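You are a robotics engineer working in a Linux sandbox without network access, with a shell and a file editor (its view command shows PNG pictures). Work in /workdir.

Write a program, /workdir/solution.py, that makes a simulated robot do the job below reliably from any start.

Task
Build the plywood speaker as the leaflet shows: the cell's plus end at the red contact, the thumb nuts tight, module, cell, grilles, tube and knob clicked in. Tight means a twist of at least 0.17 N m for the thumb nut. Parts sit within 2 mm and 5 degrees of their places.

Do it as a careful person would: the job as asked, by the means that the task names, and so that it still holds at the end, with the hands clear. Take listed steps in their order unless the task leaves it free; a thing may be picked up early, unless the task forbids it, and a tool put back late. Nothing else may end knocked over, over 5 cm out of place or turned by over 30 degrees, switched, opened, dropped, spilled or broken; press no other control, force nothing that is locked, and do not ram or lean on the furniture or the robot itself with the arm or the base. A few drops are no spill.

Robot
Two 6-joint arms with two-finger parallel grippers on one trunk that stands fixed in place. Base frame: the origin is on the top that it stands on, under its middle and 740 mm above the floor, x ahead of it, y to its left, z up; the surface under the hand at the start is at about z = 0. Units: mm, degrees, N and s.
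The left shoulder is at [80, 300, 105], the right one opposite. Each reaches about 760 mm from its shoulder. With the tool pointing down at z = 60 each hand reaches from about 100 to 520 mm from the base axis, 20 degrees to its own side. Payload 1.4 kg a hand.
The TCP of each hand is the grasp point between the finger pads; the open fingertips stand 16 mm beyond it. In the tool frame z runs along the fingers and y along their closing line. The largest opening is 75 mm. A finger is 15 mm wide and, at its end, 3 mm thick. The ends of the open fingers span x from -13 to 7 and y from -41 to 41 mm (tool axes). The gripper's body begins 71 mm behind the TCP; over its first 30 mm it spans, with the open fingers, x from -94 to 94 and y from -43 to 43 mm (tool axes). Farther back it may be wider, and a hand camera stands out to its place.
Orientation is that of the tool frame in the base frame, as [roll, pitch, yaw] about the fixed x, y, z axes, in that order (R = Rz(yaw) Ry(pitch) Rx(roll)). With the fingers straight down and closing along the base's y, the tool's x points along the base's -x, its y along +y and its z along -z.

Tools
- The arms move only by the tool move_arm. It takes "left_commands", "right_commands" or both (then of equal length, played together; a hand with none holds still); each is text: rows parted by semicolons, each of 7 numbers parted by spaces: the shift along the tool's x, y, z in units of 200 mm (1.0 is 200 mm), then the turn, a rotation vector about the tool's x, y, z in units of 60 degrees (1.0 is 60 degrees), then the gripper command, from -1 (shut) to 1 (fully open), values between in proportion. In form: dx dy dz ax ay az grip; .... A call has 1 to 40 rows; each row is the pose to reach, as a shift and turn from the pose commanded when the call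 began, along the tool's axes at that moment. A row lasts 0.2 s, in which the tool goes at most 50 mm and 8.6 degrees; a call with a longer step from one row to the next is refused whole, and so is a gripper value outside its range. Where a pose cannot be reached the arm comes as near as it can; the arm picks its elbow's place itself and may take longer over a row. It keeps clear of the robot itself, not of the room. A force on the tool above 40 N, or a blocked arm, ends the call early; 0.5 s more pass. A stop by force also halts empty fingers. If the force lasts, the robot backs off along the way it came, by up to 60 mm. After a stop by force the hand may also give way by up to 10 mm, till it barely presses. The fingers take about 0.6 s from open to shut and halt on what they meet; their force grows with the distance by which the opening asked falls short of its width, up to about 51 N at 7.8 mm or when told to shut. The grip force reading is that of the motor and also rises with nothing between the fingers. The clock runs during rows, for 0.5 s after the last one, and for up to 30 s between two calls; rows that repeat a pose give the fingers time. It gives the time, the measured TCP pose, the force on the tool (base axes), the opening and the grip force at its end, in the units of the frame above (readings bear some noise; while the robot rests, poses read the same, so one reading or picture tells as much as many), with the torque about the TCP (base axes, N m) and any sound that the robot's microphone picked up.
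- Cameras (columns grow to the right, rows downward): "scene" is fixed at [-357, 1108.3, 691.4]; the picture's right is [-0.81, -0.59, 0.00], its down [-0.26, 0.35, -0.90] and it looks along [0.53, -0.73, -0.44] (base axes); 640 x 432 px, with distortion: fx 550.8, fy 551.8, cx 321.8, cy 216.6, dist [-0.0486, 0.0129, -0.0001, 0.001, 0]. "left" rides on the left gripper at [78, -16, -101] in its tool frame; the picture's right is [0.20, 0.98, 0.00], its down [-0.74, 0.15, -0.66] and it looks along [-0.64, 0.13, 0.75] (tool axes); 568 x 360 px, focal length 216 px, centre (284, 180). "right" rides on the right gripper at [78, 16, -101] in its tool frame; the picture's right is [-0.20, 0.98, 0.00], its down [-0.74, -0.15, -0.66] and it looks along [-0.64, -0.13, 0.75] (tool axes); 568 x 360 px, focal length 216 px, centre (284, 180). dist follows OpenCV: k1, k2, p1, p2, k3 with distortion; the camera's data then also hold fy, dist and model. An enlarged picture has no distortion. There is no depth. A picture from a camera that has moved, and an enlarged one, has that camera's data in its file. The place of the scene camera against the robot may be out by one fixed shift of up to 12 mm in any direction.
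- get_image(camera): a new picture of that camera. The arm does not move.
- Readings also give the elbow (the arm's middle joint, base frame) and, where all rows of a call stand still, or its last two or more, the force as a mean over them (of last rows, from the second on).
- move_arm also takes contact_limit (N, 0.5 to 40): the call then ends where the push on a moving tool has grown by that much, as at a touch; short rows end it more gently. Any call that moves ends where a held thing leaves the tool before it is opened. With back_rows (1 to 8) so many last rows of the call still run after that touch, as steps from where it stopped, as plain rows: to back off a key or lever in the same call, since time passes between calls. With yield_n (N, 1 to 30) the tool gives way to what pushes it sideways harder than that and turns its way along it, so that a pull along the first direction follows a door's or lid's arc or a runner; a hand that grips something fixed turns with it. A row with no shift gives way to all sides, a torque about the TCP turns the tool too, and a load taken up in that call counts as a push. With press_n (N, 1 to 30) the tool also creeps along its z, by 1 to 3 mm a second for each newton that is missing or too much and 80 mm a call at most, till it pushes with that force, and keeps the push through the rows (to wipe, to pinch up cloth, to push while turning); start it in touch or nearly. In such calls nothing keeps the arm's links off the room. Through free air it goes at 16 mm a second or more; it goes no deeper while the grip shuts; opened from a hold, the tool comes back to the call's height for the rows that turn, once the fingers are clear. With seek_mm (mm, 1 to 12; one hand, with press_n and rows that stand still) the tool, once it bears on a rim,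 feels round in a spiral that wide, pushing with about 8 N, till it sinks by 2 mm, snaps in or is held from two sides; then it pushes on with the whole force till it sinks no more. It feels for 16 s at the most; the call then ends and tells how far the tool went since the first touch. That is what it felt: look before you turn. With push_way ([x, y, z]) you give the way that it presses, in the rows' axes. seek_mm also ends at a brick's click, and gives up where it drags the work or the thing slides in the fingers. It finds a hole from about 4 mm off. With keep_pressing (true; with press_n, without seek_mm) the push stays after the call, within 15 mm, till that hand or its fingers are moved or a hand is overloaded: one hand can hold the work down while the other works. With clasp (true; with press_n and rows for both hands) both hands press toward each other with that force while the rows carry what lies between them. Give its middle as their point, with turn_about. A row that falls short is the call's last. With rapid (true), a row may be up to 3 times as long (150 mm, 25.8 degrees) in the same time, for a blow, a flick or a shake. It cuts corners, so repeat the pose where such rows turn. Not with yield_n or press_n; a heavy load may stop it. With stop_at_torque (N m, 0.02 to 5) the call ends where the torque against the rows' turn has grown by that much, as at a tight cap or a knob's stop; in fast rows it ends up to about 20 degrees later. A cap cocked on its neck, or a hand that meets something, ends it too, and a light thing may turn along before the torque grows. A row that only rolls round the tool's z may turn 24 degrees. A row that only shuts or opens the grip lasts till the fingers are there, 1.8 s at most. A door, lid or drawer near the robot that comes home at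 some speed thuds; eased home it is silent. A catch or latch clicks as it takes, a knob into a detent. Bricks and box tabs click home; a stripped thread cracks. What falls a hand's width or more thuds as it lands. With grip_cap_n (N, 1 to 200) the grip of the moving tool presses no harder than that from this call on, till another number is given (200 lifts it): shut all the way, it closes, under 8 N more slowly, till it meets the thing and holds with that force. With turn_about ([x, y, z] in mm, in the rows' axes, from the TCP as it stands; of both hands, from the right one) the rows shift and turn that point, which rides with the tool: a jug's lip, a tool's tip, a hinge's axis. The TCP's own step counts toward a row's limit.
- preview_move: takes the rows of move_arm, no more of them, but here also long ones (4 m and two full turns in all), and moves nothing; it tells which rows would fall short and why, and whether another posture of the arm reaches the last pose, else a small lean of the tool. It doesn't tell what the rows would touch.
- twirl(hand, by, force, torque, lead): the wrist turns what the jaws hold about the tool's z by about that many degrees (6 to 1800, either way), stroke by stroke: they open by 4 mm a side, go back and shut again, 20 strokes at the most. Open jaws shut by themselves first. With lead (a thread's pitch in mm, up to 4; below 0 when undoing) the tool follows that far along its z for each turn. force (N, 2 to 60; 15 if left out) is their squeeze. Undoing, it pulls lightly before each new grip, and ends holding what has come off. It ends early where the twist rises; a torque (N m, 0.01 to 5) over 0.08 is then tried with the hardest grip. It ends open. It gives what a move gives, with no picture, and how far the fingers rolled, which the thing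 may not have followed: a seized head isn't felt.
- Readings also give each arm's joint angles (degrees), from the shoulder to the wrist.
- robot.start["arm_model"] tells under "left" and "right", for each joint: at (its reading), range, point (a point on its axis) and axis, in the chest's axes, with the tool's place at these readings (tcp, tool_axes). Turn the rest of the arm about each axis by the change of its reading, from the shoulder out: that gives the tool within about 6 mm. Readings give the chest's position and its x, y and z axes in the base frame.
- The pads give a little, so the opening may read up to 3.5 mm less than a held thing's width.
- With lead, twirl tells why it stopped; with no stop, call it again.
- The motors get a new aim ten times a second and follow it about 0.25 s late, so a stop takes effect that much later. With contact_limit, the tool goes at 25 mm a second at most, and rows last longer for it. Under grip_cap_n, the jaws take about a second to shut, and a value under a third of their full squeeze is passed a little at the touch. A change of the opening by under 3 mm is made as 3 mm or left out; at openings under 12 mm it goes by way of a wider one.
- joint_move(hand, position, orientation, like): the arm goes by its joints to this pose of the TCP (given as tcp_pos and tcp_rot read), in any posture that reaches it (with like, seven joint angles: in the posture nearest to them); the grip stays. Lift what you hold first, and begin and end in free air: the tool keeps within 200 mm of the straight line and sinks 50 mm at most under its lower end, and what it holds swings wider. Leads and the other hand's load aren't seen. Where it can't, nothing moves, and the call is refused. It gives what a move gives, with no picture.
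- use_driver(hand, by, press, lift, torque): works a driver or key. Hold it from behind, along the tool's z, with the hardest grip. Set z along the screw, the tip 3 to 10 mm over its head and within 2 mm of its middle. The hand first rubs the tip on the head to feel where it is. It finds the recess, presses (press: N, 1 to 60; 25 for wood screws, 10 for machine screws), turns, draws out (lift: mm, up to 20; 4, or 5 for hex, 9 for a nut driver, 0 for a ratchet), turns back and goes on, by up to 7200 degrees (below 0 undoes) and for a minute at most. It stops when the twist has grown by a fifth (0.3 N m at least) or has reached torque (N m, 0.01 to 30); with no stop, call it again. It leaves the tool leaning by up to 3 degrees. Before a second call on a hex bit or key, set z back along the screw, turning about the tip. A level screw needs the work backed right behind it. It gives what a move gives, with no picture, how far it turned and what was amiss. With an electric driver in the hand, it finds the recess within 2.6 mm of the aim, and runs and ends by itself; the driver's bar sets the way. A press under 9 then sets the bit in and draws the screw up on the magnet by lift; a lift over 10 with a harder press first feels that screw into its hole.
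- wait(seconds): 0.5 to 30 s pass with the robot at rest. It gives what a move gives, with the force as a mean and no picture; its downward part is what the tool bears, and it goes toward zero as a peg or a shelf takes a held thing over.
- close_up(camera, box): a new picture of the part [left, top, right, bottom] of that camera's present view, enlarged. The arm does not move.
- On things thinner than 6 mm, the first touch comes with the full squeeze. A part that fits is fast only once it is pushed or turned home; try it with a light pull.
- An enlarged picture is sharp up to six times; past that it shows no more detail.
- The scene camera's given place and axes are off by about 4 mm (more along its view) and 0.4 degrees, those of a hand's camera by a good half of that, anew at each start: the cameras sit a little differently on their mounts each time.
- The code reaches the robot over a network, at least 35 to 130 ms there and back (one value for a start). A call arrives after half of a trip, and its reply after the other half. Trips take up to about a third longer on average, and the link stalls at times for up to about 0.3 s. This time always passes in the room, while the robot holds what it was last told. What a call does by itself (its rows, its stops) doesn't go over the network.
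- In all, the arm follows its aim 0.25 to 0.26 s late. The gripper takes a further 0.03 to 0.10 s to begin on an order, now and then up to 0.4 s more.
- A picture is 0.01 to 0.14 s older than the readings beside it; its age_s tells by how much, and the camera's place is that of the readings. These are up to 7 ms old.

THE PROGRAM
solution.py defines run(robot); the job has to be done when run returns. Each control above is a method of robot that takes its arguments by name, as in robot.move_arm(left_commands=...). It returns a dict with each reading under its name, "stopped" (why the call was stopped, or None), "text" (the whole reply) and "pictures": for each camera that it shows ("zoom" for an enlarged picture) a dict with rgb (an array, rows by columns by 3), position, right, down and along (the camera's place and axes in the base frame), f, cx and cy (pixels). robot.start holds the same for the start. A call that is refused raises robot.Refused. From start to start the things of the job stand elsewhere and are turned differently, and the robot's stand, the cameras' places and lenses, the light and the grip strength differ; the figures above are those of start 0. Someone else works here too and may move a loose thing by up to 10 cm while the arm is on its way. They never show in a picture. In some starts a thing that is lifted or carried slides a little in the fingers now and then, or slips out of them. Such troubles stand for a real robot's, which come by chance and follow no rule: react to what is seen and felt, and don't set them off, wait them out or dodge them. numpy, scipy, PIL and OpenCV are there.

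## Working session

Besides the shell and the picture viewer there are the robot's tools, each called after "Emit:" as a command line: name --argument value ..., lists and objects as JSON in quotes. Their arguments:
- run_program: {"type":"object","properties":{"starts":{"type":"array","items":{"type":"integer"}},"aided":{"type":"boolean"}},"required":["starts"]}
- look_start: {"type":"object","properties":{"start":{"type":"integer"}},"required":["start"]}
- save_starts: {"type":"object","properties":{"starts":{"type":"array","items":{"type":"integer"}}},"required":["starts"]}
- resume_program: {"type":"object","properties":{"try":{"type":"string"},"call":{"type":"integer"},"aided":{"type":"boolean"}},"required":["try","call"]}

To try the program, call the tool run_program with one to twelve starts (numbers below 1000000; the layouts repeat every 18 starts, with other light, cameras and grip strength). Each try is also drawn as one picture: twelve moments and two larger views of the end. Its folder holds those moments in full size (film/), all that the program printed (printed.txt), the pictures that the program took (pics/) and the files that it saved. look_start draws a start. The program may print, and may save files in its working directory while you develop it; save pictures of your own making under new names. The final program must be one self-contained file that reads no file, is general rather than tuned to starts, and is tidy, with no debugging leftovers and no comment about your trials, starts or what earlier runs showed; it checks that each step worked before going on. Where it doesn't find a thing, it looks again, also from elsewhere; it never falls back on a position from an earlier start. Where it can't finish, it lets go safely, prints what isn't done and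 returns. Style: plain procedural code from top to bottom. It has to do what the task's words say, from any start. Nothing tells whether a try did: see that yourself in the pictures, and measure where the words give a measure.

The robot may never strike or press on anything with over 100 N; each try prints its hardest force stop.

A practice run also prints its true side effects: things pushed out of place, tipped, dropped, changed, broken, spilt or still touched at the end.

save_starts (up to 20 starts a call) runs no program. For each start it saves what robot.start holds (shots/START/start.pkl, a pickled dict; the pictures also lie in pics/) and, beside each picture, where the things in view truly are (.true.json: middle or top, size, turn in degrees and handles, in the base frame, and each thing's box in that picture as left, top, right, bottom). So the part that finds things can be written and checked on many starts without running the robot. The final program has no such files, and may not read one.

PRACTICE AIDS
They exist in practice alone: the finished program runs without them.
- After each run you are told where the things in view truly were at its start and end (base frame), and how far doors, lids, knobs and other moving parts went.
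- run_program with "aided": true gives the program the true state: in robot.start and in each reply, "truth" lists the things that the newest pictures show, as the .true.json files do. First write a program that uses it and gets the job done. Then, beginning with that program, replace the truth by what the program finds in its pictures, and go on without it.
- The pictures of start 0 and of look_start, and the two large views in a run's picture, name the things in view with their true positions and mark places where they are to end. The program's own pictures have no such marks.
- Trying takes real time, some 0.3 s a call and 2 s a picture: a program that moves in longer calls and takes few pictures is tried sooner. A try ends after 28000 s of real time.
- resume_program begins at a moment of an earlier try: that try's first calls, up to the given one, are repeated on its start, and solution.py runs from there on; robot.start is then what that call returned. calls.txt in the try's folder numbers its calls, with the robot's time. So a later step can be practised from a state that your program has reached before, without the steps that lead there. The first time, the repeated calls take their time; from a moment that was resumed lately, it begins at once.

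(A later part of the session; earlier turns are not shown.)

```bash
cd /workdir; cat src/s50_move.py src/s60_see.py
```

```text
# ---------------------------------------------------------------- room for the hand

PULSE_GAIN = np.array([0.42, 0.6, 0.65, 0.48, 0.38, 0.52])
PULSE_SCATTER = np.array([0.06, 0.1, 0.12, 0.11, 0.05, 0.1])


class Trouble(Exception):
    """A step did not go as planned."""


def surroundings_shape():
    """The table, the arms' feet and the camera pole."""
    s = new_shape()
    add_box(s, (-400, 1000), (-1000, 1000), (-200, 0), edges=False)
    add_round(s, 0, 55, 500, 45)
    for hand in SIDE:
        add_round(s, 0, 40, 140, 40, *shoulder(hand)[:2])
    return s


def beside_board_shape():
    """Space kept free round the board, for the leaflet that leans behind it."""
    s = new_shape()
    add_solid(s, [(x, y, z) for x, z in ((192, -11), (360, 250), (400, -11)) for y in (-230, 200)])
    return s


def unseen_shape():
    s = new_shape()
    add_box(s, (100, 700), (-700, 700), (0, 100), edges=False)
    return s


SURROUNDINGS, BESIDE_BOARD, UNSEEN = surroundings_shape(), beside_board_shape(), unseen_shape()


def obstacles(w, without=()):
    """The convex solids that stand about, as bounds and planes in the base frame."""
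    placed = [(SURROUNDINGS, np.eye(4))]
    placed += [(BESIDE_BOARD, w.marks["board"].pose)] if w.surveyed else [(UNSEEN, np.eye(4))]
    placed += [(SHAPES[thing.kind], pose_of(w, thing)) for thing in w.things
               if thing.frame not in SIDE and not any(thing is other for other in without)]
    solids = []
    for shape, T in placed:
        for planes, corners in zip(shape["solids"], shape["corners"]):
            corners = apply(T, corners)
            solids.append((corners.min(0), corners.max(0), planes @ inv(T)))
    return solids


def hand_points(gap):
    """Points all over the gripper and its camera, in the tool's frame."""
    points = []
    for z in (16, 13, 10, 6, 2, -3, -8, -14, -20, -27, -35, -44):
        back = np.interp(-z, [-16, 6, 27, 45], [-4.5, -22.9, -49, -66])
        thick = np.interp(-z, [-16, 11.1, 44], [2.9, 7.7, 20.8])
        for part in np.linspace(0, 1, int((7 - back) / 7) + 2):
            outside = thick + part * (min(thick, 5) - thick)
            points += [(7 + part * (back - 7), side * (gap / 2 + y), z) for side in (-1, 1) for y in (0, outside)]
    points += [(x, y, -52) for x in np.linspace(-98, 14, 9) for y in np.linspace(-62, 62, 9)]
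    points += [(x, y, z) for x in (-92, 14) for y in (-62, 0, 62) for z in (-75, -100)]
    points += [(x, y, z) for x in (-76, -12) for y in (-25, 25) for z in (-130, -170, -200)]
    points += [(x, y, z) for x in (45, 80, 106) for y in (-30, 0, 30) for z in (-94, -125)]
    return np.array(points, float)


def clearances(solids, poses, points, cap=25.0, doubt=0.04):
    """For each tool pose, how far the points stay from the solids, less an allowance for their lever."""
    placed = (points @ poses[:, :3, :3].transpose(0, 2, 1) + poses[:, None, :3, 3]).reshape(-1, 3)
    gaps = np.full(len(placed), cap + 10.0)
    low, high = placed.min(0) - cap, placed.max(0) + cap
    for first, last, planes in solids:
        if (first < high).all() and (last > low).all():
            near = np.flatnonzero(placed[:, 2] < last[2] + cap)
            near = near[((placed[near, :2] > first[:2] - cap) & (placed[near, :2] < last[:2] + cap)).all(1)]
            gaps[near] = np.minimum(gaps[near], (placed[near] @ planes[:, :3].T + planes[:, 3]).max(1, initial=-99))
    allowance = doubt * np.maximum(norm(points, axis=1) - 25, 0)
    return np.minimum((gaps.reshape(len(poses), -1) - allowance).min(1), cap)


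def carried_points(arm):
    points = hand_points(arm.gap)
    if arm.held is None:
        return points
    shape = SHAPES[arm.held.kind]
    return np.vstack([points, apply(arm.held.pose, np.vstack([shape["points"][::3]] + shape["corners"]))])


# ---------------------------------------------------------------- moving

def send(w, hand, aims, **options):
    """Play joint aims as rows of move_arm. Returns the reason of a stop, or None."""
    arm, steps = w.arms[hand], []
    for before, aim in zip([arm.aim] + aims, aims):
        move = to_vector(inv(forward(hand, before)) @ forward(hand, aim))
        n = int(max(norm(move[:3]) / 46, norm(move[3:]) / 8.2)) + 1
        steps += [np.clip(before + (aim - before) * (k + 1) / n, LOWEST + 0.3, HIGHEST - 0.3) for k in range(n)]
    while steps:
        rows, start = [], inv(forward(hand, arm.aim))
        while steps and len(rows) < 40 and (not rows or norm(rows[-1][3:6]) < 2.7):
            arm.aim = steps.pop(0)
            rows.append(np.r_[to_vector(start @ forward(hand, arm.aim)) / np.repeat([200, 60], 3), arm.grip])
        text = "; ".join(" ".join(f"{value:.6f}" for value in row) for row in rows)
        reading = take_reading(w, w.robot.move_arm(**{hand + "_commands": text}, **options))
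        w.clicks += "snap" in reading["text"] or "click" in reading["text"]
        if reading["stopped"]:
            arm.aim, arm.sure = arm.q, False
            return reading["stopped"]
    return None


def at_rest(arm, q):
    """The aim at which the joints have no urge to leave q."""
    return q + (arm.drag[0] - arm.drag[1]) / 2


def resync(w, hand):
    """After a stop the commanded pose is not known: command it anew, in free air."""
    arm = w.arms[hand]
    arm.aim = at_rest(arm, arm.q)
    T = forward(hand, arm.aim)
    angles = Rotation.from_matrix(T[:3, :3]).as_euler("xyz", degrees=True)
    take_reading(w, w.robot.joint_move(hand=hand, position=T[:3, 3].tolist(), orientation=angles.tolist(),
                                       like=np.insert(arm.q, 2, 0).tolist()))
    arm.sure = True


def glide(w, hand, way, pace=36.0):
    """Go softly through these joint angles, leading each joint by its friction."""
    arm, aims, trend = w.arms[hand], [], np.zeros(6)
    first, play = arm.q, arm.play
    for a, b in zip([first] + way, way):
        length = norm(np.diff([forward(hand, a + (b - a) * part)[:3, 3] for part in (0, 0.5, 1)], axis=0), axis=1).sum()
        turn = max(np.abs(b - a).max(), norm(to_vector(inv(forward(hand, a)) @ forward(hand, b))[3:]))
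        n = int(max(length / pace, turn / 7)) + 3
        speeds = np.minimum(np.minimum(np.arange(n) + 0.6, n - 0.7 - np.arange(n)), 1.8)
        for step, part in zip(speeds / speeds.sum(), np.cumsum(speeds) / speeds.sum()):
            trend = np.clip(trend + (b - a) * step / 0.3, -1, 1)
            aims.append(at_rest(arm, a + (b - a) * part) + trend * arm.drag.mean(0))
    stopped = send(w, hand, aims + [aims[-1], aims[-1], at_rest(arm, way[-1])])
    if stopped:
        raise Trouble(stopped)
    short = way[-1] - arm.q
    for a, b in zip([first + short] + way, way):
        play = np.clip(play + (b - a) / BACKLASH, -1, 1)
    arm.play = play
    for j in np.flatnonzero((np.abs(b - a) > 1) & arm.sure):
        arm.drag[int(trend[j] < 0), j] += 0.3 * np.clip(short[j] * trend[j], -0.6, 0.6)


def straight(w, hand, T, pace=25.0):
    """Move the tool along a straight line to its true pose T."""
    arm = w.arms[hand]
    goal = joints_for(arm, T)
    if room(goal) < 0.5:
        raise Trouble("out of reach")
    glide(w, hand, [goal], pace)


def raised(arm, q, height):
    """Joint angles with the tool so much higher: straight up while that can be, then by the shoulder."""
    lifts = np.linspace(0, height, 12)
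    ways = inverse(arm.hand, np.array([shift(z=z) for z in lifts]) @ forward(arm.hand, q))
    k = int(np.cumprod(room(ways[1:]) > min(2, room(q))).sum())
    reach = norm(forward(arm.hand, ways[k])[:2, 3] - shoulder(arm.hand)[:2]) - 20
    return ways[k] - [0, math.degrees((height - lifts[k]) / max(reach, 150)), 0, 0, 0, 0]


def rise(w, hand, height, pace=25.0):
    arm = w.arms[hand]
    glide(w, hand, [raised(arm, arm.q, height)], pace)
    if not arm.sure:
        resync(w, hand)


def travel(w, hand, goal):
    """Go to these joint angles, up and over whatever stands between."""
    arm, solids = w.arms[hand], obstacles(w)
    points = carried_points(arm)
    if not arm.sure:
        resync(w, hand)
    levels = [true_tool(arm, q)[2, 3] for q in (arm.q, goal)]
    choices = []
    for level in np.arange(min(levels), max(levels) + 150, 14):
        a, b = (raised(arm, q, level - z) if level > z + 3 else q for q, z in zip((arm.q, goal), levels))
        parts = np.linspace(0, 1, int(np.abs(b - a).max() / 2.5) + 3)
        gaps = clearances(solids, np.array([true_tool(arm, a + (b - a) * part) for part in parts]), points)
        needed = min(16, 2 + 0.25 * norm(true_tool(arm, a)[:2, 3] - true_tool(arm, b)[:2, 3]) + 0.2 * abs(a[5] - b[5]))
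        choices.append((gaps.min() - needed, a, b))
        if gaps.min() >= needed:
            break
    _, a, b = max(choices, key=lambda choice: choice[0])
    way = [q for q, skip in ((a, a is arm.q), (b, b is goal), (goal, False)) if not skip]
    glide(w, hand, way, 38 if arm.held is None else 30)


def settle(w, hand, T, tolerance, point=(0, 0, 10), levers=(0.6, 0.6, 0.5)):
    """Bring a point of the tool to where it is at pose T, by short pulses on the joints that do most good.

    The levers say how many mm of error a degree about each base axis is worth."""
    arm = w.arms[hand]
    J = jacobian(hand, arm.q)
    J[:3] += np.cross(np.radians(J[3:].T), T[:3, :3] @ point).T
    J *= np.array([1, 1, 0.6, *levers])[:, None] / tolerance
    misses = []
    for _ in range(12):
        miss = J @ (joints_for(arm, T) - arm.q)
        misses.append(norm(miss))
        if misses[-1] < 1 or len(misses) > 5 and min(misses[-5:]) > 0.9 * min(misses[:-5]) and misses[-1] < 1.3 * min(misses):
            break
        choices = []
        for used in itertools.product((False, True), repeat=6):
            want = np.linalg.solve((J * used).T @ (J * used) + 0.05 * np.eye(6), (J * used).T @ miss)
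            choices.append((norm(miss - J @ want) ** 2 + 0.5 * norm(J * used * PULSE_SCATTER) ** 2, want))
        want = min(choices[1:], key=lambda choice: choice[0])[1]
        way, before = np.sign(want), arm.q
        want = want - arm.errors[PLAY] * (way - arm.play) * np.abs(way)
        if np.abs(want).max() > 1.5:
            straight(w, hand, T)
            continue
        kick = 1.5 * way * np.where(way > 0, *arm.drag) + want / PULSE_GAIN
        stopped = send(w, hand, [np.where(way, before + kick, at_rest(arm, before)), at_rest(arm, before + want)])
        if stopped:
            raise Trouble(stopped)
        for j in np.flatnonzero(way):
            short = (want[j] - arm.q[j] + before[j]) * way[j] / PULSE_GAIN[j] / 1.5
            arm.drag[int(way[j] < 0), j] += 0.5 * np.clip(short, -0.4, 0.4)
        arm.drag = np.clip(arm.drag, DRAG - 0.7, DRAG + 0.9)
    return misses[-1] < 1


def open_to(w, hand, gap, **options):
    """Set the fingers' opening, the arm holding still."""
    arm = w.arms[hand]
    arm.grip = float(np.clip(gap / 37.5 - 1, -1, 1))
    return send(w, hand, [arm.aim] * 2, **options)
# ---------------------------------------------------------------- seeing

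def new_thing(kind):
    return SimpleNamespace(kind=kind, frame="base", pose=np.eye(4), merit=0.0, done=False, shunned=[])


def frame_pose(w, frame):
    if frame in SIDE:
        return true_tool(w.arms[frame])
    return np.eye(4) if frame == "base" else pose_of(w, w.marks[frame])


def pose_of(w, thing):
    """A thing's pose in the base frame; it is kept in the frame of the board, cabinet or hand that has it."""
    return frame_pose(w, thing.frame) @ thing.pose


def set_pose(w, thing, T, frame):
    thing.frame, thing.pose = frame, inv(frame_pose(w, frame)) @ T


def take_picture(w, hand, box=None):
    """A picture, or a close-up, with where its camera truly was and what the fingers hid."""
    arm = w.arms[hand]
    if box is None:
        pic = w.robot.get_image(camera=hand)["pictures"][hand]
    else:
        pic = w.robot.close_up(camera=hand, box=[float(v) for v in box])["pictures"]["zoom"]
    return dict(pic, hand=hand, balance=arm.balance, camera=true_camera(arm),
                fingers=(fingers_shape(arm.gap), inv(camera_mount(arm)), 0.8))


def zoom_on(w, hand, points, margin=8.0, most=4.5):
    """A close-up of these points of the base frame, or None if they are not in view."""
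    seen = apply(inv(true_camera(w.arms[hand])), points)
    uv = seen[:, :2] / np.maximum(seen[:, 2:], 1) * 216 + [284, 180]
    pad = margin * 216 / max(np.median(seen[:, 2]), 40)
    low, high = np.clip(uv.min(0) - pad, 0, [568, 360]), np.clip(uv.max(0) + pad, 0, [568, 360])
    if (high - low).min() < 2 * pad:
        return None
    size = np.array([568, 360]) * max(((high - low) / [568, 360]).max(), 1 / most)
    corner = np.clip((low + high - size) / 2, 0, [568, 360] - size)
    return take_picture(w, hand, np.r_[corner, corner + size])


def bounds(shape):
    corners = np.vstack(shape["corners"])
    middle = (corners.min(0) + corners.max(0)) / 2
    return middle, norm(corners - middle, axis=1).max()


def blockers(w, pic, shape, T, thing=None):
    """The fingers and the other things that may hide a shape at pose T in the camera's frame."""
    to_camera, found = inv(pic["camera"]), [pic["fingers"]]
    middle, radius = bounds(shape)
    target = apply(T, middle)
    for other in w.things:
        U = to_camera @ pose_of(w, other)
        centre, size = bounds(SHAPES[other.kind])
        centre = apply(U, centre)
        cone = sum(math.degrees(math.asin(min(1, r / norm(c)))) for r, c in ((radius, target), (size, centre)))
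        if other is not thing and angle_between(centre, target) < cone:
            found.append((SHAPES[other.kind], U, -0.6 if other.kind in ("board", "speaker") else 0.3))
    return found


def colour_share(pic, shape, T, hiders):
    """How well the picture has the shape's colours where they should show."""
    eye, matches = inv(T)[:3, 3], []
    for colour, points, normals in shape["patches"]:
        uv = np.round(project(pic, apply(T, points))).astype(int)
        keep = (uv >= 0).all(1) & (uv < pic["rgb"].shape[1::-1]).all(1)
        keep &= ((eye - points) * normals).sum(1) > 0.25 * norm(eye - points, axis=1)
        keep &= ~hidden(shape["solids"], eye, points + 2.5 * normals, -0.5)
        for other, U, margin in hiders:
            keep &= ~hidden(other["solids"], inv(U)[:3, 3], apply(inv(U) @ T, points), margin)
        matches += list(colour_map(pic, colour)[uv[keep, 1], uv[keep, 0]])
    return float(np.mean(matches)) if matches else 0.5


def fit_thing(w, pic, thing, T, spread):
    """Fit a thing near pose T of the base frame; the result also holds the pose found there."""
    camera, shape = pic["camera"], SHAPES[thing.kind]
    guess = inv(camera) @ T
    hiders = blockers(w, pic, shape, guess, thing)
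    found = fit(pic, shape, guess, spread, hiders, 1 if thing.kind in SLOTS else 5)
    off = to_vector(inv(guess) @ found["T"])
    found["pose"], found["strain"] = camera @ found["T"], math.sqrt(off @ inv(spread) @ off)
    found["colour"] = colour_share(pic, shape, found["T"], hiders)
    return found


def spread_for(T, sigmas):
    """A covariance in the frame of pose T from sigmas along and about the base axes."""
    R = np.kron(np.eye(2), T[:3, :3])
    return R.T @ np.diag(np.square(sigmas)) @ R


def calibrate_fingers(w, hand):
    """See where the open fingers stand in the hand's camera."""
    arm = w.arms[hand]
    pic = take_picture(w, hand, (160, 90, 408, 247))
    guess, H = expected(w, arm, "fingers")
    found = fit(pic, fingers_shape(arm.gap), guess, H @ w.cov @ H.T + 4 * FIT_FLOOR)
    if found["share"] > 0.35:
        learn(w, arm, "fingers", found)


def track(w, pic, name):
    """Fit a landmark where it is expected and learn from that. None: too little of it is in view."""
    arm, thing = w.arms[pic["hand"]], w.marks[name]
    guess, H = expected(w, arm, name)
    shape, pic["camera"] = SHAPES[thing.kind], true_camera(arm)
    if len(visible_edges(pic, shape, guess, blockers(w, pic, shape, guess, thing))[0]) < 40:
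        return None
    doubt = H @ w.cov @ H.T
    found = fit_thing(w, pic, thing, thing.pose, 2 * doubt + np.diag(np.square([0.7, 0.7, 0.7, 0.3, 0.3, 0.3])))
    off = to_vector(inv(guess) @ found["T"])
    surprise = off @ inv(doubt + fit_noise(found)) @ off
    good = found["share"] > (0.3 if name == "board" else 0.42) and found["count"] > 25 and surprise < 60
    if good:
        learn(w, arm, name, found)
        pic["camera"] = true_camera(arm)
    return good


def ground_height(w, xy):
    """The height of the mat or the table at these places."""
    if "board" not in w.marks:
        return np.zeros(len(xy))
    board = w.marks["board"].pose
    on_board = np.abs((xy - board[:2, 3]) @ board[:2, :2]) < [160, 360]
    return np.where(on_board.all(1), board[2, 3], 0.0)


def covered(w, pic, kinds):
    """A mask of what the gripper and the known things of these kinds cover in the picture."""
    mask = np.zeros(pic["rgb"].shape[:2], np.uint8)
    placed = [pic["fingers"][:2]]
    placed += [(SHAPES[t.kind], inv(pic["camera"]) @ pose_of(w, t)) for t in w.things if t.kind in kinds]
    for shape, T in placed:
        for corners in shape["corners"]:
            seen = apply(T, corners)
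            if seen[:, 2].max() > 20:
                outline = np.clip(project(pic, seen), -20000, 20000).astype(np.int32)
                cv2.fillConvexPoly(mask, cv2.convexHull(outline), 1)
    return cv2.dilate(mask, np.ones((5, 5), np.uint8))


def look_up(pic, image, seen):
    """The image's values at points of the camera's frame; -1 outside the picture."""
    uv = project(pic, seen).astype(np.float32)
    flat = np.round(uv).astype(np.int32)
    inside = (flat >= 0).all(-1) & (flat < image.shape[::-1]).all(-1)
    return np.where(inside, image[flat[..., 1] * inside, flat[..., 0] * inside], -1)


def colour_votes(pic, shape, maps, R, places):
    """For the shape turned by R at each place: its patches' summed match, and how many show and should."""
    origins = apply(inv(pic["camera"]), places).astype(np.float32)
    R = (pic["camera"][:3, :3].T @ R).astype(np.float32)
    votes = np.zeros((3, len(places)))
    for colour, points, normals in shape["patches"]:
        values = look_up(pic, maps[colour], origins[:, None] + points.astype(np.float32) @ R.T)
        facing = origins @ (normals @ R.T).T < -0.25 * norm(origins, axis=1, keepdims=True)
        votes += [(facing * values.clip(0, 1)).sum(1), (facing & (values >= 0)).sum(1), facing.sum(1)]
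    return votes


def masked_maps(pic, shape, unseen):
    return {colour: np.where(unseen, -1, colour_map(pic, colour)) for colour, _, _ in shape["patches"]}


def ground_grid(w, area, step):
    places = np.mgrid[area[0]:area[1]:step, area[2]:area[3]:step].reshape(2, -1).T
    return np.c_[places, ground_height(w, places)]


def scan_large(w, pics, kind):
    """The pose at which these pictures together best show the board's, cabinet's or panel's colours."""
    shape, height = SHAPES[kind], KINDS[kind][2][0][1]
    places = ground_grid(w, (200, 440, -200, 240) if kind == "board" else (100, 520, -240, 280), 10)
    places[:, 2] = 11 * (kind != "board") + height
    maps = [masked_maps(pic, shape, covered(w, pic, []) | (~colour_map(pic, "plain") & (kind == "board"))) for pic in pics]
    best = (-1.0, None)
    for yaws in (np.arange(-3, 4, 3) if kind == "board" else np.arange(0, 180, 12), np.arange(-9, 10, 3)):
        if best[1] is not None:
            places, yaws = best[1][:3, 3] + np.mgrid[-16:17:4, -16:17:4, :1].reshape(3, -1).T, yaws + heading(best[1][:, 0])
        for yaw in yaws:
            match, shown, full = sum(colour_votes(pic, shape, m, rz(yaw), places) for pic, m in zip(pics, maps))
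            scores = (match - 0.62 * shown) / np.sqrt(shown + 0.05 * full + 1)
            if scores.max() > best[0]:
                best = (scores.max(), pose(rz(yaw), places[scores.argmax()]))
    return best[1]


def scan_small(w, pic, kind, rests):
    """Poses on the mat or table at which the picture has this kind's colours, the best first."""
    shape, main = SHAPES[kind], SHAPES[kind]["patches"][0][0]
    middle, radius = bounds(shape)
    unseen = covered(w, pic, [k for k in SHAPES if k != "board"])
    if main == "wood":
        for point in apply(inv(pic["camera"]) @ w.marks["board"].pose, frame_points(158, 358, -4, 4)):
            cv2.circle(unseen, project(pic, point).clip(-999, 1999).astype(int), int(8 * pic["f"] / max(point[2], 60)), 1, -1)
    maps = masked_maps(pic, shape, unseen)
    from_main = cv2.distanceTransform((cv2.blur(maps[main], (5, 5)) < 0.5).astype(np.uint8), cv2.DIST_L2, 3)
    grid = ground_grid(w, (60, 620, -560, 600), 3 if radius < 25 else 4)
    grid = grid[apply(inv(w.marks["board"].pose), grid)[:, 0] < 225]
    ways = np.array([rz(a)[:, 0] for a in range(0, 360, 30)])
    results = []
    for tilt, height in rests:
        places = grid + [0, 0, height]
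        centres = apply(inv(pic["camera"]), places + [0, 0, (ry(tilt) @ middle)[2]])
        gaps = look_up(pic, from_main, centres) * centres[:, 2] / pic["f"]
        places = places[(gaps >= 0) & (gaps < 12) & (centres[:, 2] > 0)]
        turn = 360 if tilt % 180 else KINDS[kind][1]
        for yaw in np.arange(0, max(turn, 1), 15 if turn < 360 or tilt != 19 else 45) if len(places) else ():
            R = rz(yaw) @ ry(tilt)
            match, shown, full = colour_votes(pic, shape, maps, R, places)
            scores = match / np.maximum(shown, 0.8 * np.maximum(full, 1))
            top = np.flatnonzero(scores > 0.6)
            outline = apply(inv(pic["camera"]), places[top, None] + np.vstack(shape["corners"])[::2] @ R.T)
            outmost = np.argmax(outline / outline[..., 2:] @ ways.T, axis=1)
            halo = np.take_along_axis(outline, outmost[..., None], axis=1) + 4 * ways
            scores = scores[top] - 0.6 * look_up(pic, maps[main], halo).clip(0, 1).mean(1)
            results += [(scores[k], pose(R, places[top[k]])) for k in np.argsort(-scores)[:40] if scores[k] > 0.55]
    best = []
    for score, T in sorted(results, key=lambda result: -result[0]):
        rivals = [U for _, U in best if norm(U[:2, 3] - T[:2, 3]) < radius]
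        if len(best) < 8 and len(rivals) < 2 and all(norm(to_vector(inv(U) @ T)[3:]) > 17 for U in rivals):
            best.append((score, T))
    return [T for _, T in best]
```

```bash
cd /workdir; cat src/s65_survey.py src/s70_plan.py
```

```text
# ---------------------------------------------------------------- finding the things

LANDMARKS = ("board", "panel", "cabinet")
SMALL_KINDS = [kind for kind in KINDS if kind not in LANDMARKS]
TILES = ((0, 0, 300, 190), (268, 0, 568, 190))
TURN_ROUND = pose(rz(180))
# Views of the left hand as x, y, z, yaw and tilt; the right hand's are their mirror images.
VIEWS = ((215, 140, 166, -20, 0), (300, 90, 150, -55, 8), (380, 200, 150, 0, 8), (390, 350, 150, 20, 8),
         (300, 270, 160, 0, 0), (215, 290, 160, 0, -12))
PARKED = (240, 370, 160, 10, 0)


def add_landmark(w, name, T):
    w.marks[name] = new_thing(name)
    w.marks[name].pose = T
    w.things.append(w.marks[name])
    loosen(w, name, {"board": [18, 18, 0.3, 0.02, 0.02, 2], "panel": [15, 15, 4, 0.08, 0.08, 5],
                     "cabinet": [15, 15, 3, 2, 2, 5]}[name], forget=True)


def turned_round(w, pics, name):
    """Evidence that a landmark stands the other way round than is thought."""
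    thing, evidence = w.marks[name], 0.0
    shape = SHAPES[thing.kind]
    for pic in pics:
        guess = inv(pic["camera"]) @ thing.pose
        hiders = blockers(w, pic, shape, guess, thing)
        for sign, T in ((-1, guess), (1, guess @ TURN_ROUND)):
            found = refine(pic, shape, T, T, np.diag([2, 2, 2, 20, 20, 20.0]), hiders, (1.5, 1.0))
            evidence += sign * found["count"] * (1 - 0.45 / max(found["share"], 0.01))
    return evidence


def turn_round(w, name):
    w.marks[name].pose = w.marks[name].pose @ TURN_ROUND
    signs = np.ones(100)
    signs[SLOTS[name]] = [-1, -1, 1, -1, -1, 1]
    w.cov = w.cov * np.outer(signs, signs)


def merit_of(found):
    return found["share"] * found["colour"] * min(1.0, 4.5 / max(found["strain"], 1)) ** 2


def middle_of(w, thing):
    return apply(pose_of(w, thing), bounds(SHAPES[thing.kind])[0])


def overlaps(w, thing):
    """Whether a thing would have its middle inside a known thing."""
    others = [t for t in w.things if t is not thing and t.kind != "board"]
    return any((planes[:, :3] @ apply(inv(pose_of(w, t)), middle_of(w, thing)) + planes[:, 3]).max() < 3
               for t in others for planes in SHAPES[t.kind]["solids"])


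def evidence_for(w, pics, thing):
    """What all the pictures that should show the thing say for it (above 0) or against it."""
    T, shape, total = pose_of(w, thing), SHAPES[thing.kind], 0.0
    for pic in pics:
        guess = inv(pic["camera"]) @ T
        shown = len(visible_edges(pic, shape, guess, blockers(w, pic, shape, guess, thing))[0])
        if shown > 40:
            found = fit_thing(w, pic, thing, T, spread_for(T, [2.5, 2.5, 1.5, 1.5, 1.5, 3]))
            total += min(shown / 120, 1) * (merit_of(found) - 0.52)
    return total


def find_in(w, pics, kind, rests):
    """Things of this kind that the pictures show and that are not yet known, the surest first."""
    sightings, distinct = [], []
    for pic in pics:
        for T in scan_small(w, pic, kind, rests):
            thing = new_thing(kind)
            found = fit_thing(w, pic, thing, T, spread_for(T, [4, 4, 1.5, 2.5, 2.5, 8]))
            set_pose(w, thing, found["pose"], "board")
            sightings.append((merit_of(found) * min(found["count"], 250) ** 0.3, thing))
    for _, thing in sorted(sightings, key=lambda sighting: -sighting[0]):
        gaps = [norm(middle_of(w, thing) - middle_of(w, other)) for other in distinct]
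        if min(gaps, default=99) > 5 and sum(gap < 20 for gap in gaps) < 2 and len(distinct) < KINDS[kind][0] * 2 + 5:
            distinct.append(thing)
            thing.merit = evidence_for(w, pics, thing)
    return sorted(distinct, key=lambda thing: -thing.merit)


def adopt(w, sightings):
    """Take on the surest sightings, as far as things of their kinds are missing."""
    for thing in sorted(sightings, key=lambda thing: -thing.merit):
        known = sum(other.kind == thing.kind for other in w.things)
        if thing.merit > 0.05 and known < KINDS[thing.kind][0] and not overlaps(w, thing):
            w.things.append(thing)


def replay(w, views):
    """Learn from the landmarks in pictures that were taken earlier, and note where their cameras were."""
    now, plays = w.reading, {hand: arm.play for hand, arm in w.arms.items()}
    for view in views:
        take_reading(w, view.reading)
        w.arms[view.hand].play = view.play
        for name in LANDMARKS[::-1]:
            track(w, view.pics[0], name)
        view.camera = inv(w.marks["board"].pose) @ true_camera(w.arms[view.hand])
    take_reading(w, now)
    for hand, arm in w.arms.items():
        arm.play = plays[hand]
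    for view in views:
        for pic in view.pics:
            pic["camera"] = w.marks["board"].pose @ view.camera


def study_views(w, views):
    """Find the board, panel and cabinet in these views, and learn the arms' errors from them."""
    for name in LANDMARKS:
        add_landmark(w, name, scan_large(w, [view.pics[0] for view in views], name))
    first_doubt = w.cov.copy()
    replay(w, views)
    for name in ("panel", "cabinet"):
        if turned_round(w, [pic for view in views for pic in view.pics[1:]], name) > 0:
            turn_round(w, name)
    w.cov = 0.9 * w.cov + 0.1 * first_doubt
    replay(w, views[::-1])
    replay(w, views)


def view_pose(hand, view):
    x, y, z, yaw, tilt = view
    return tool((x, y * SIDE[hand], z), yaw * SIDE[hand], tilt)


def park(w, hand):
    arm = w.arms[hand]
    goal = joints_for(arm, view_pose(hand, PARKED))
    if np.abs(goal - arm.q).max() > 5:
        travel(w, hand, goal)


def take_view(w, hand):
    arm, wide = w.arms[hand], take_picture(w, hand)
    if arm.balance is None:
        arm.balance = wide["balance"] = white_balance(wide)
    return SimpleNamespace(hand=hand, reading=w.reading, play=arm.play,
                           pics=[wide] + [take_picture(w, hand, box) for box in TILES])


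def survey(w):
    """Look over the whole board with both hands and find all that belongs to the job."""
    views = []
    for hand, arm in w.arms.items():
        for view in VIEWS:
            travel(w, hand, joints_for(arm, view_pose(hand, view)))
            if view is VIEWS[0]:
                calibrate_fingers(w, hand)
            views.append(take_view(w, hand))
        park(w, hand)
    study_views(w, views)
    w.surveyed = True
    tiles = [pic for view in views for pic in view.pics[1:]]
    for kinds in (SMALL_KINDS[:5], SMALL_KINDS[5:]):
        adopt(w, [thing for kind in kinds for thing in find_in(w, tiles, kind, KINDS[kind][2])])
# ---------------------------------------------------------------- choosing grips

def grips(points, lead, width, turns=(0,), tilts=(0, -15, 15, -30, 30), frame=np.eye(3)):
    """Tool poses in a thing's frame that have one of the points lead mm beyond the TCP."""
    return [SimpleNamespace(pose=pose(frame, point) @ tool((0, 0, 0), turn, tilt) @ shift(z=-lead), width=width,
                            cost=abs(tilt) / 20 + norm(np.subtract(point, points[0])) / 10 * (len(points) > 2))
            for point in points for turn in turns for tilt in tilts]


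GRIPS = {
    "cabinet": grips([(0, -49, -7), (0, 49, -7)], 9, 6, (0, 180), (0, -15, 15)),
    "cell": grips([(0, 0, 0), (0, 0, -20), (0, 0, 20)], 11, 18, (0, 180), (0, -8, 8, -16, 16, -30, 30), ry(-90))
    + grips([(0, 0, 0)], 12, 65, (90, 270), (0,), ry(-90)),
    "module": grips([(0, 0, 8.5)], 12.5, 12.8, (0, 180), (0, -15, 15)),
    "partition": grips([(0, 0, -8)], 10, 4, (90,)),
    "panel": grips([(0, -19.6, -2.5)], 13, 64.8, (0, 180), (0, -12, 12)),
    "nut": grips([(0, 0, -5)], 10, 21.6),
    "driver": grips([(0, 0, -3)], 13.8, 52, tilts=(0,)) + grips([(0, 0, -3)], 9, 52, tilts=np.r_[-95:-19:15, 20:96:15]),
    "grille": grips([(0, 0, -5)], 12.5, 59, tilts=(0,)) + grips([(0, 0, -5)], 13.8, 59, tilts=(-18, 18)),
    "tube": grips([(0, 0, -3.5)], 13.5, 30),
    "knob": grips([(0, 0, -7)], 11, 22),
}


def alike(kind):
    """The turns about its own z that leave a thing as it was."""
    period = KINDS[kind][1] or (5 if kind == "cell" else 10)
    return np.array([pose(rz(a)) for a in range(0, 360, period)])


def own_gap(hand, q, points):
    """How far the hand stays from where the robot keeps it off the arm's foot, shoulder and upper arm."""
    T = shift(*-shoulder(hand)[:2]) @ forward(hand, q)
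    body, camera = apply(T, points[points[:, 0] < 40]), apply(T, [92, -16 * SIDE[hand], -110])
    swing = rz(-SIDE[hand] * q[0])
    upper, to_camera = swing @ ry(q[1])[:, 2], camera - swing @ [20, 0, 105]
    return min((np.abs(body) - [37, 95, 73]).max(1).min(),
               np.maximum(np.hypot(body[:, 0], body[:, 1]) - 60, body[:, 2] - 130).min(),
               max(math.hypot(*camera[:2]) - 69, camera[2] - 144),
               norm(to_camera - upper * np.clip(to_camera @ upper, 0, UPPER_ARM)) - 49)


def best_pose(arm, solids, poses, gap, lift, shunned=()):
    """The cost and the best of these tool poses, each to be reached from lift mm above it."""
    q = joints_for(arm, poses)
    margin = np.minimum(room(q), room(joints_for(arm, shift(z=lift) @ poses)))
    lean = np.degrees(np.arccos(np.clip(-poses[:, 2, 2], -1, 1)))
    costs = lean / 8 + np.maximum(16 - margin, 0) / 3 + np.abs(q[:, 5]) / 100
    costs += sum(6 * (norm(q - failed, axis=1) < 25) for failed in shunned)
    costs[(margin < 2.5) | (lean > 50)] = np.inf
    order, points, best = np.argsort(costs), hand_points(gap), (np.inf, None)
    for batch in np.array_split(order, len(order) // 6 + 1):
        if costs[batch[0]] >= best[0]:
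            break
        totals = costs[batch] + np.maximum(6 - clearances(solids, shift(z=6) @ poses[batch], points, 8), 0)
        totals[clearances(solids, poses[batch], points, 8) < -0.5] = np.inf
        own = np.array([own_gap(arm.hand, q[k], points) for k in batch])
        totals += np.where(own < 3, np.inf, np.maximum(15 - own, 0) / 2)
        if totals.min() < best[0]:
            best = (totals.min(), poses[batch[totals.argmin()]])
    return best


def ways_to_grip(w, thing, places, lift, keys=None):
    """For each hand and grip that suit the thing at one of these poses: the cost and the tool's pose."""
    solids, ways = obstacles(w, [thing]), {}
    poses = (np.array(places)[:, None] @ alike(thing.kind)).reshape(-1, 4, 4)
    for hand, k in keys or itertools.product(SIDE, range(len(GRIPS[thing.kind]))):
        grip = GRIPS[thing.kind][k]
        cost, T = best_pose(w.arms[hand], solids, poses @ grip.pose, grip.width + 4, lift, thing.shunned)
        if cost < np.inf:
            ways[hand, k] = (cost + grip.cost, T)
    return ways


def way_to_put(w, thing, places, lift):
    """The cost, and the pose to give the thing in the hand, for putting it at one of these poses."""
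    arm = w.arms[thing.frame]
    poses = (np.array(places)[:, None] @ alike(thing.kind)).reshape(-1, 4, 4) @ inv(thing.pose)
    cost, T = best_pose(arm, obstacles(w), poses, arm.gap + 7, lift, thing.shunned)
    return cost, None if T is None else T @ thing.pose


def free_gap(solids, kind, T):
    """How far a thing at pose T stays from all that stands higher than the mat."""
    shape = SHAPES[kind]
    points = np.vstack([shape["points"][::2]] + shape["corners"])
    placed = apply(T, points)
    lowest = placed[:, 2].min()
    points = np.vstack([placed, np.c_[placed[:, :2], np.full(len(placed), lowest + 3)]]) - T[:3, 3]
    tall = [solid for solid in solids if solid[1][2] > lowest + 3]
    return clearances(tall, shift(*T[:3, 3])[None], points, 30, 0)[0]


def resting_places(w, thing, near, rest):
    """Free spots on the mat where the thing may be set down between two grips, the nearest first."""
    board, solids = w.marks["board"].pose, obstacles(w, [thing])
    tilt, height = rest
    if thing.kind == "cabinet":
        spots, yaws, least = np.mgrid[-150:-89:20, -80:81:40], range(0, 360, 15), 8
    else:
        spots, yaws, least = np.mgrid[-120:121:30, -315:316:35], range(0, 360, 45) if tilt or KINDS[thing.kind][1] else (0,), 16
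    spots = sorted(spots.reshape(2, -1).T, key=lambda spot: norm(apply(board, [*spot, 0])[:2] - near[:2]))
    for x, y in spots:
        for yaw in yaws:
            T = board @ pose(rz(yaw) @ ry(tilt), (x, y, height))
            if free_gap(solids, thing.kind, T) > least:
                yield T


def swayed(kind, T):
    """Poses near T from which the thing settles to T when it is let go."""
    if kind != "driver":
        return [T]
    return [T] + [T @ pose(rz(a)) @ shift(16, 0, -34) @ pose(ry(tilt)) @ shift(-16, 0, 34)
                  for a in range(0, 360, 30) for tilt in (11, 22)]


def plan_move(w, thing, goals, lift):
    """The hand, grip and tool pose for taking a thing, and the poses of a stop on its way if it needs one."""
    here, rests = pose_of(w, thing), KINDS[thing.kind][2]
    takes = ways_to_grip(w, thing, [here], 12)
    puts = ways_to_grip(w, thing, goals, lift)
    if thing.kind == "nut":
        puts = {key: way for key, way in puts.items() if key[1] == 0}
    if not takes or not puts:
        raise Trouble(f"no grip reaches the {thing.kind} or its place")
    plans = [(takes[key][0] + puts[key][0], key, None) for key in takes if key in puts]
    if min([plan[0] for plan in plans], default=np.inf) > 14:
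        for stop in itertools.islice(resting_places(w, thing, (here[:3, 3] + goals[0][:3, 3]) / 2, rests[0]), 150):
            second = min([way[0] + puts[key][0] for key, way in ways_to_grip(w, thing, [stop], 12, puts).items()], default=0)
            if second:
                stops = swayed(thing.kind, stop)
                plans += [(takes[key][0] + way[0] + second + 10, key, stops)
                          for key, way in ways_to_grip(w, thing, stops, 12, takes).items()]
            if len({id(plan[2]) for plan in plans}) > 12:
                break
    if not plans:
        rest = min(rests, key=lambda rest: abs(rest[0] - angle_between(here[:3, 2], [0, 0, 1])))
        for stop in itertools.islice(resting_places(w, thing, np.array([280, np.clip(here[1, 3], -200, 200)]), rest), 32):
            choice = len(ways_to_grip(w, thing, [stop], 12))
            plans += [(takes[key][0] + way[0] - choice, key, [stop])
                      for key, way in ways_to_grip(w, thing, [stop], 12, takes).items()]
    if not plans:
        raise Trouble(f"no way to take the {thing.kind} to its place")
    cost, key, stops = min(plans, key=lambda plan: plan[0])
    return SimpleNamespace(hand=key[0], grip=GRIPS[thing.kind][key[1]], tool=takes[key][1], stops=stops, cost=cost)
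```

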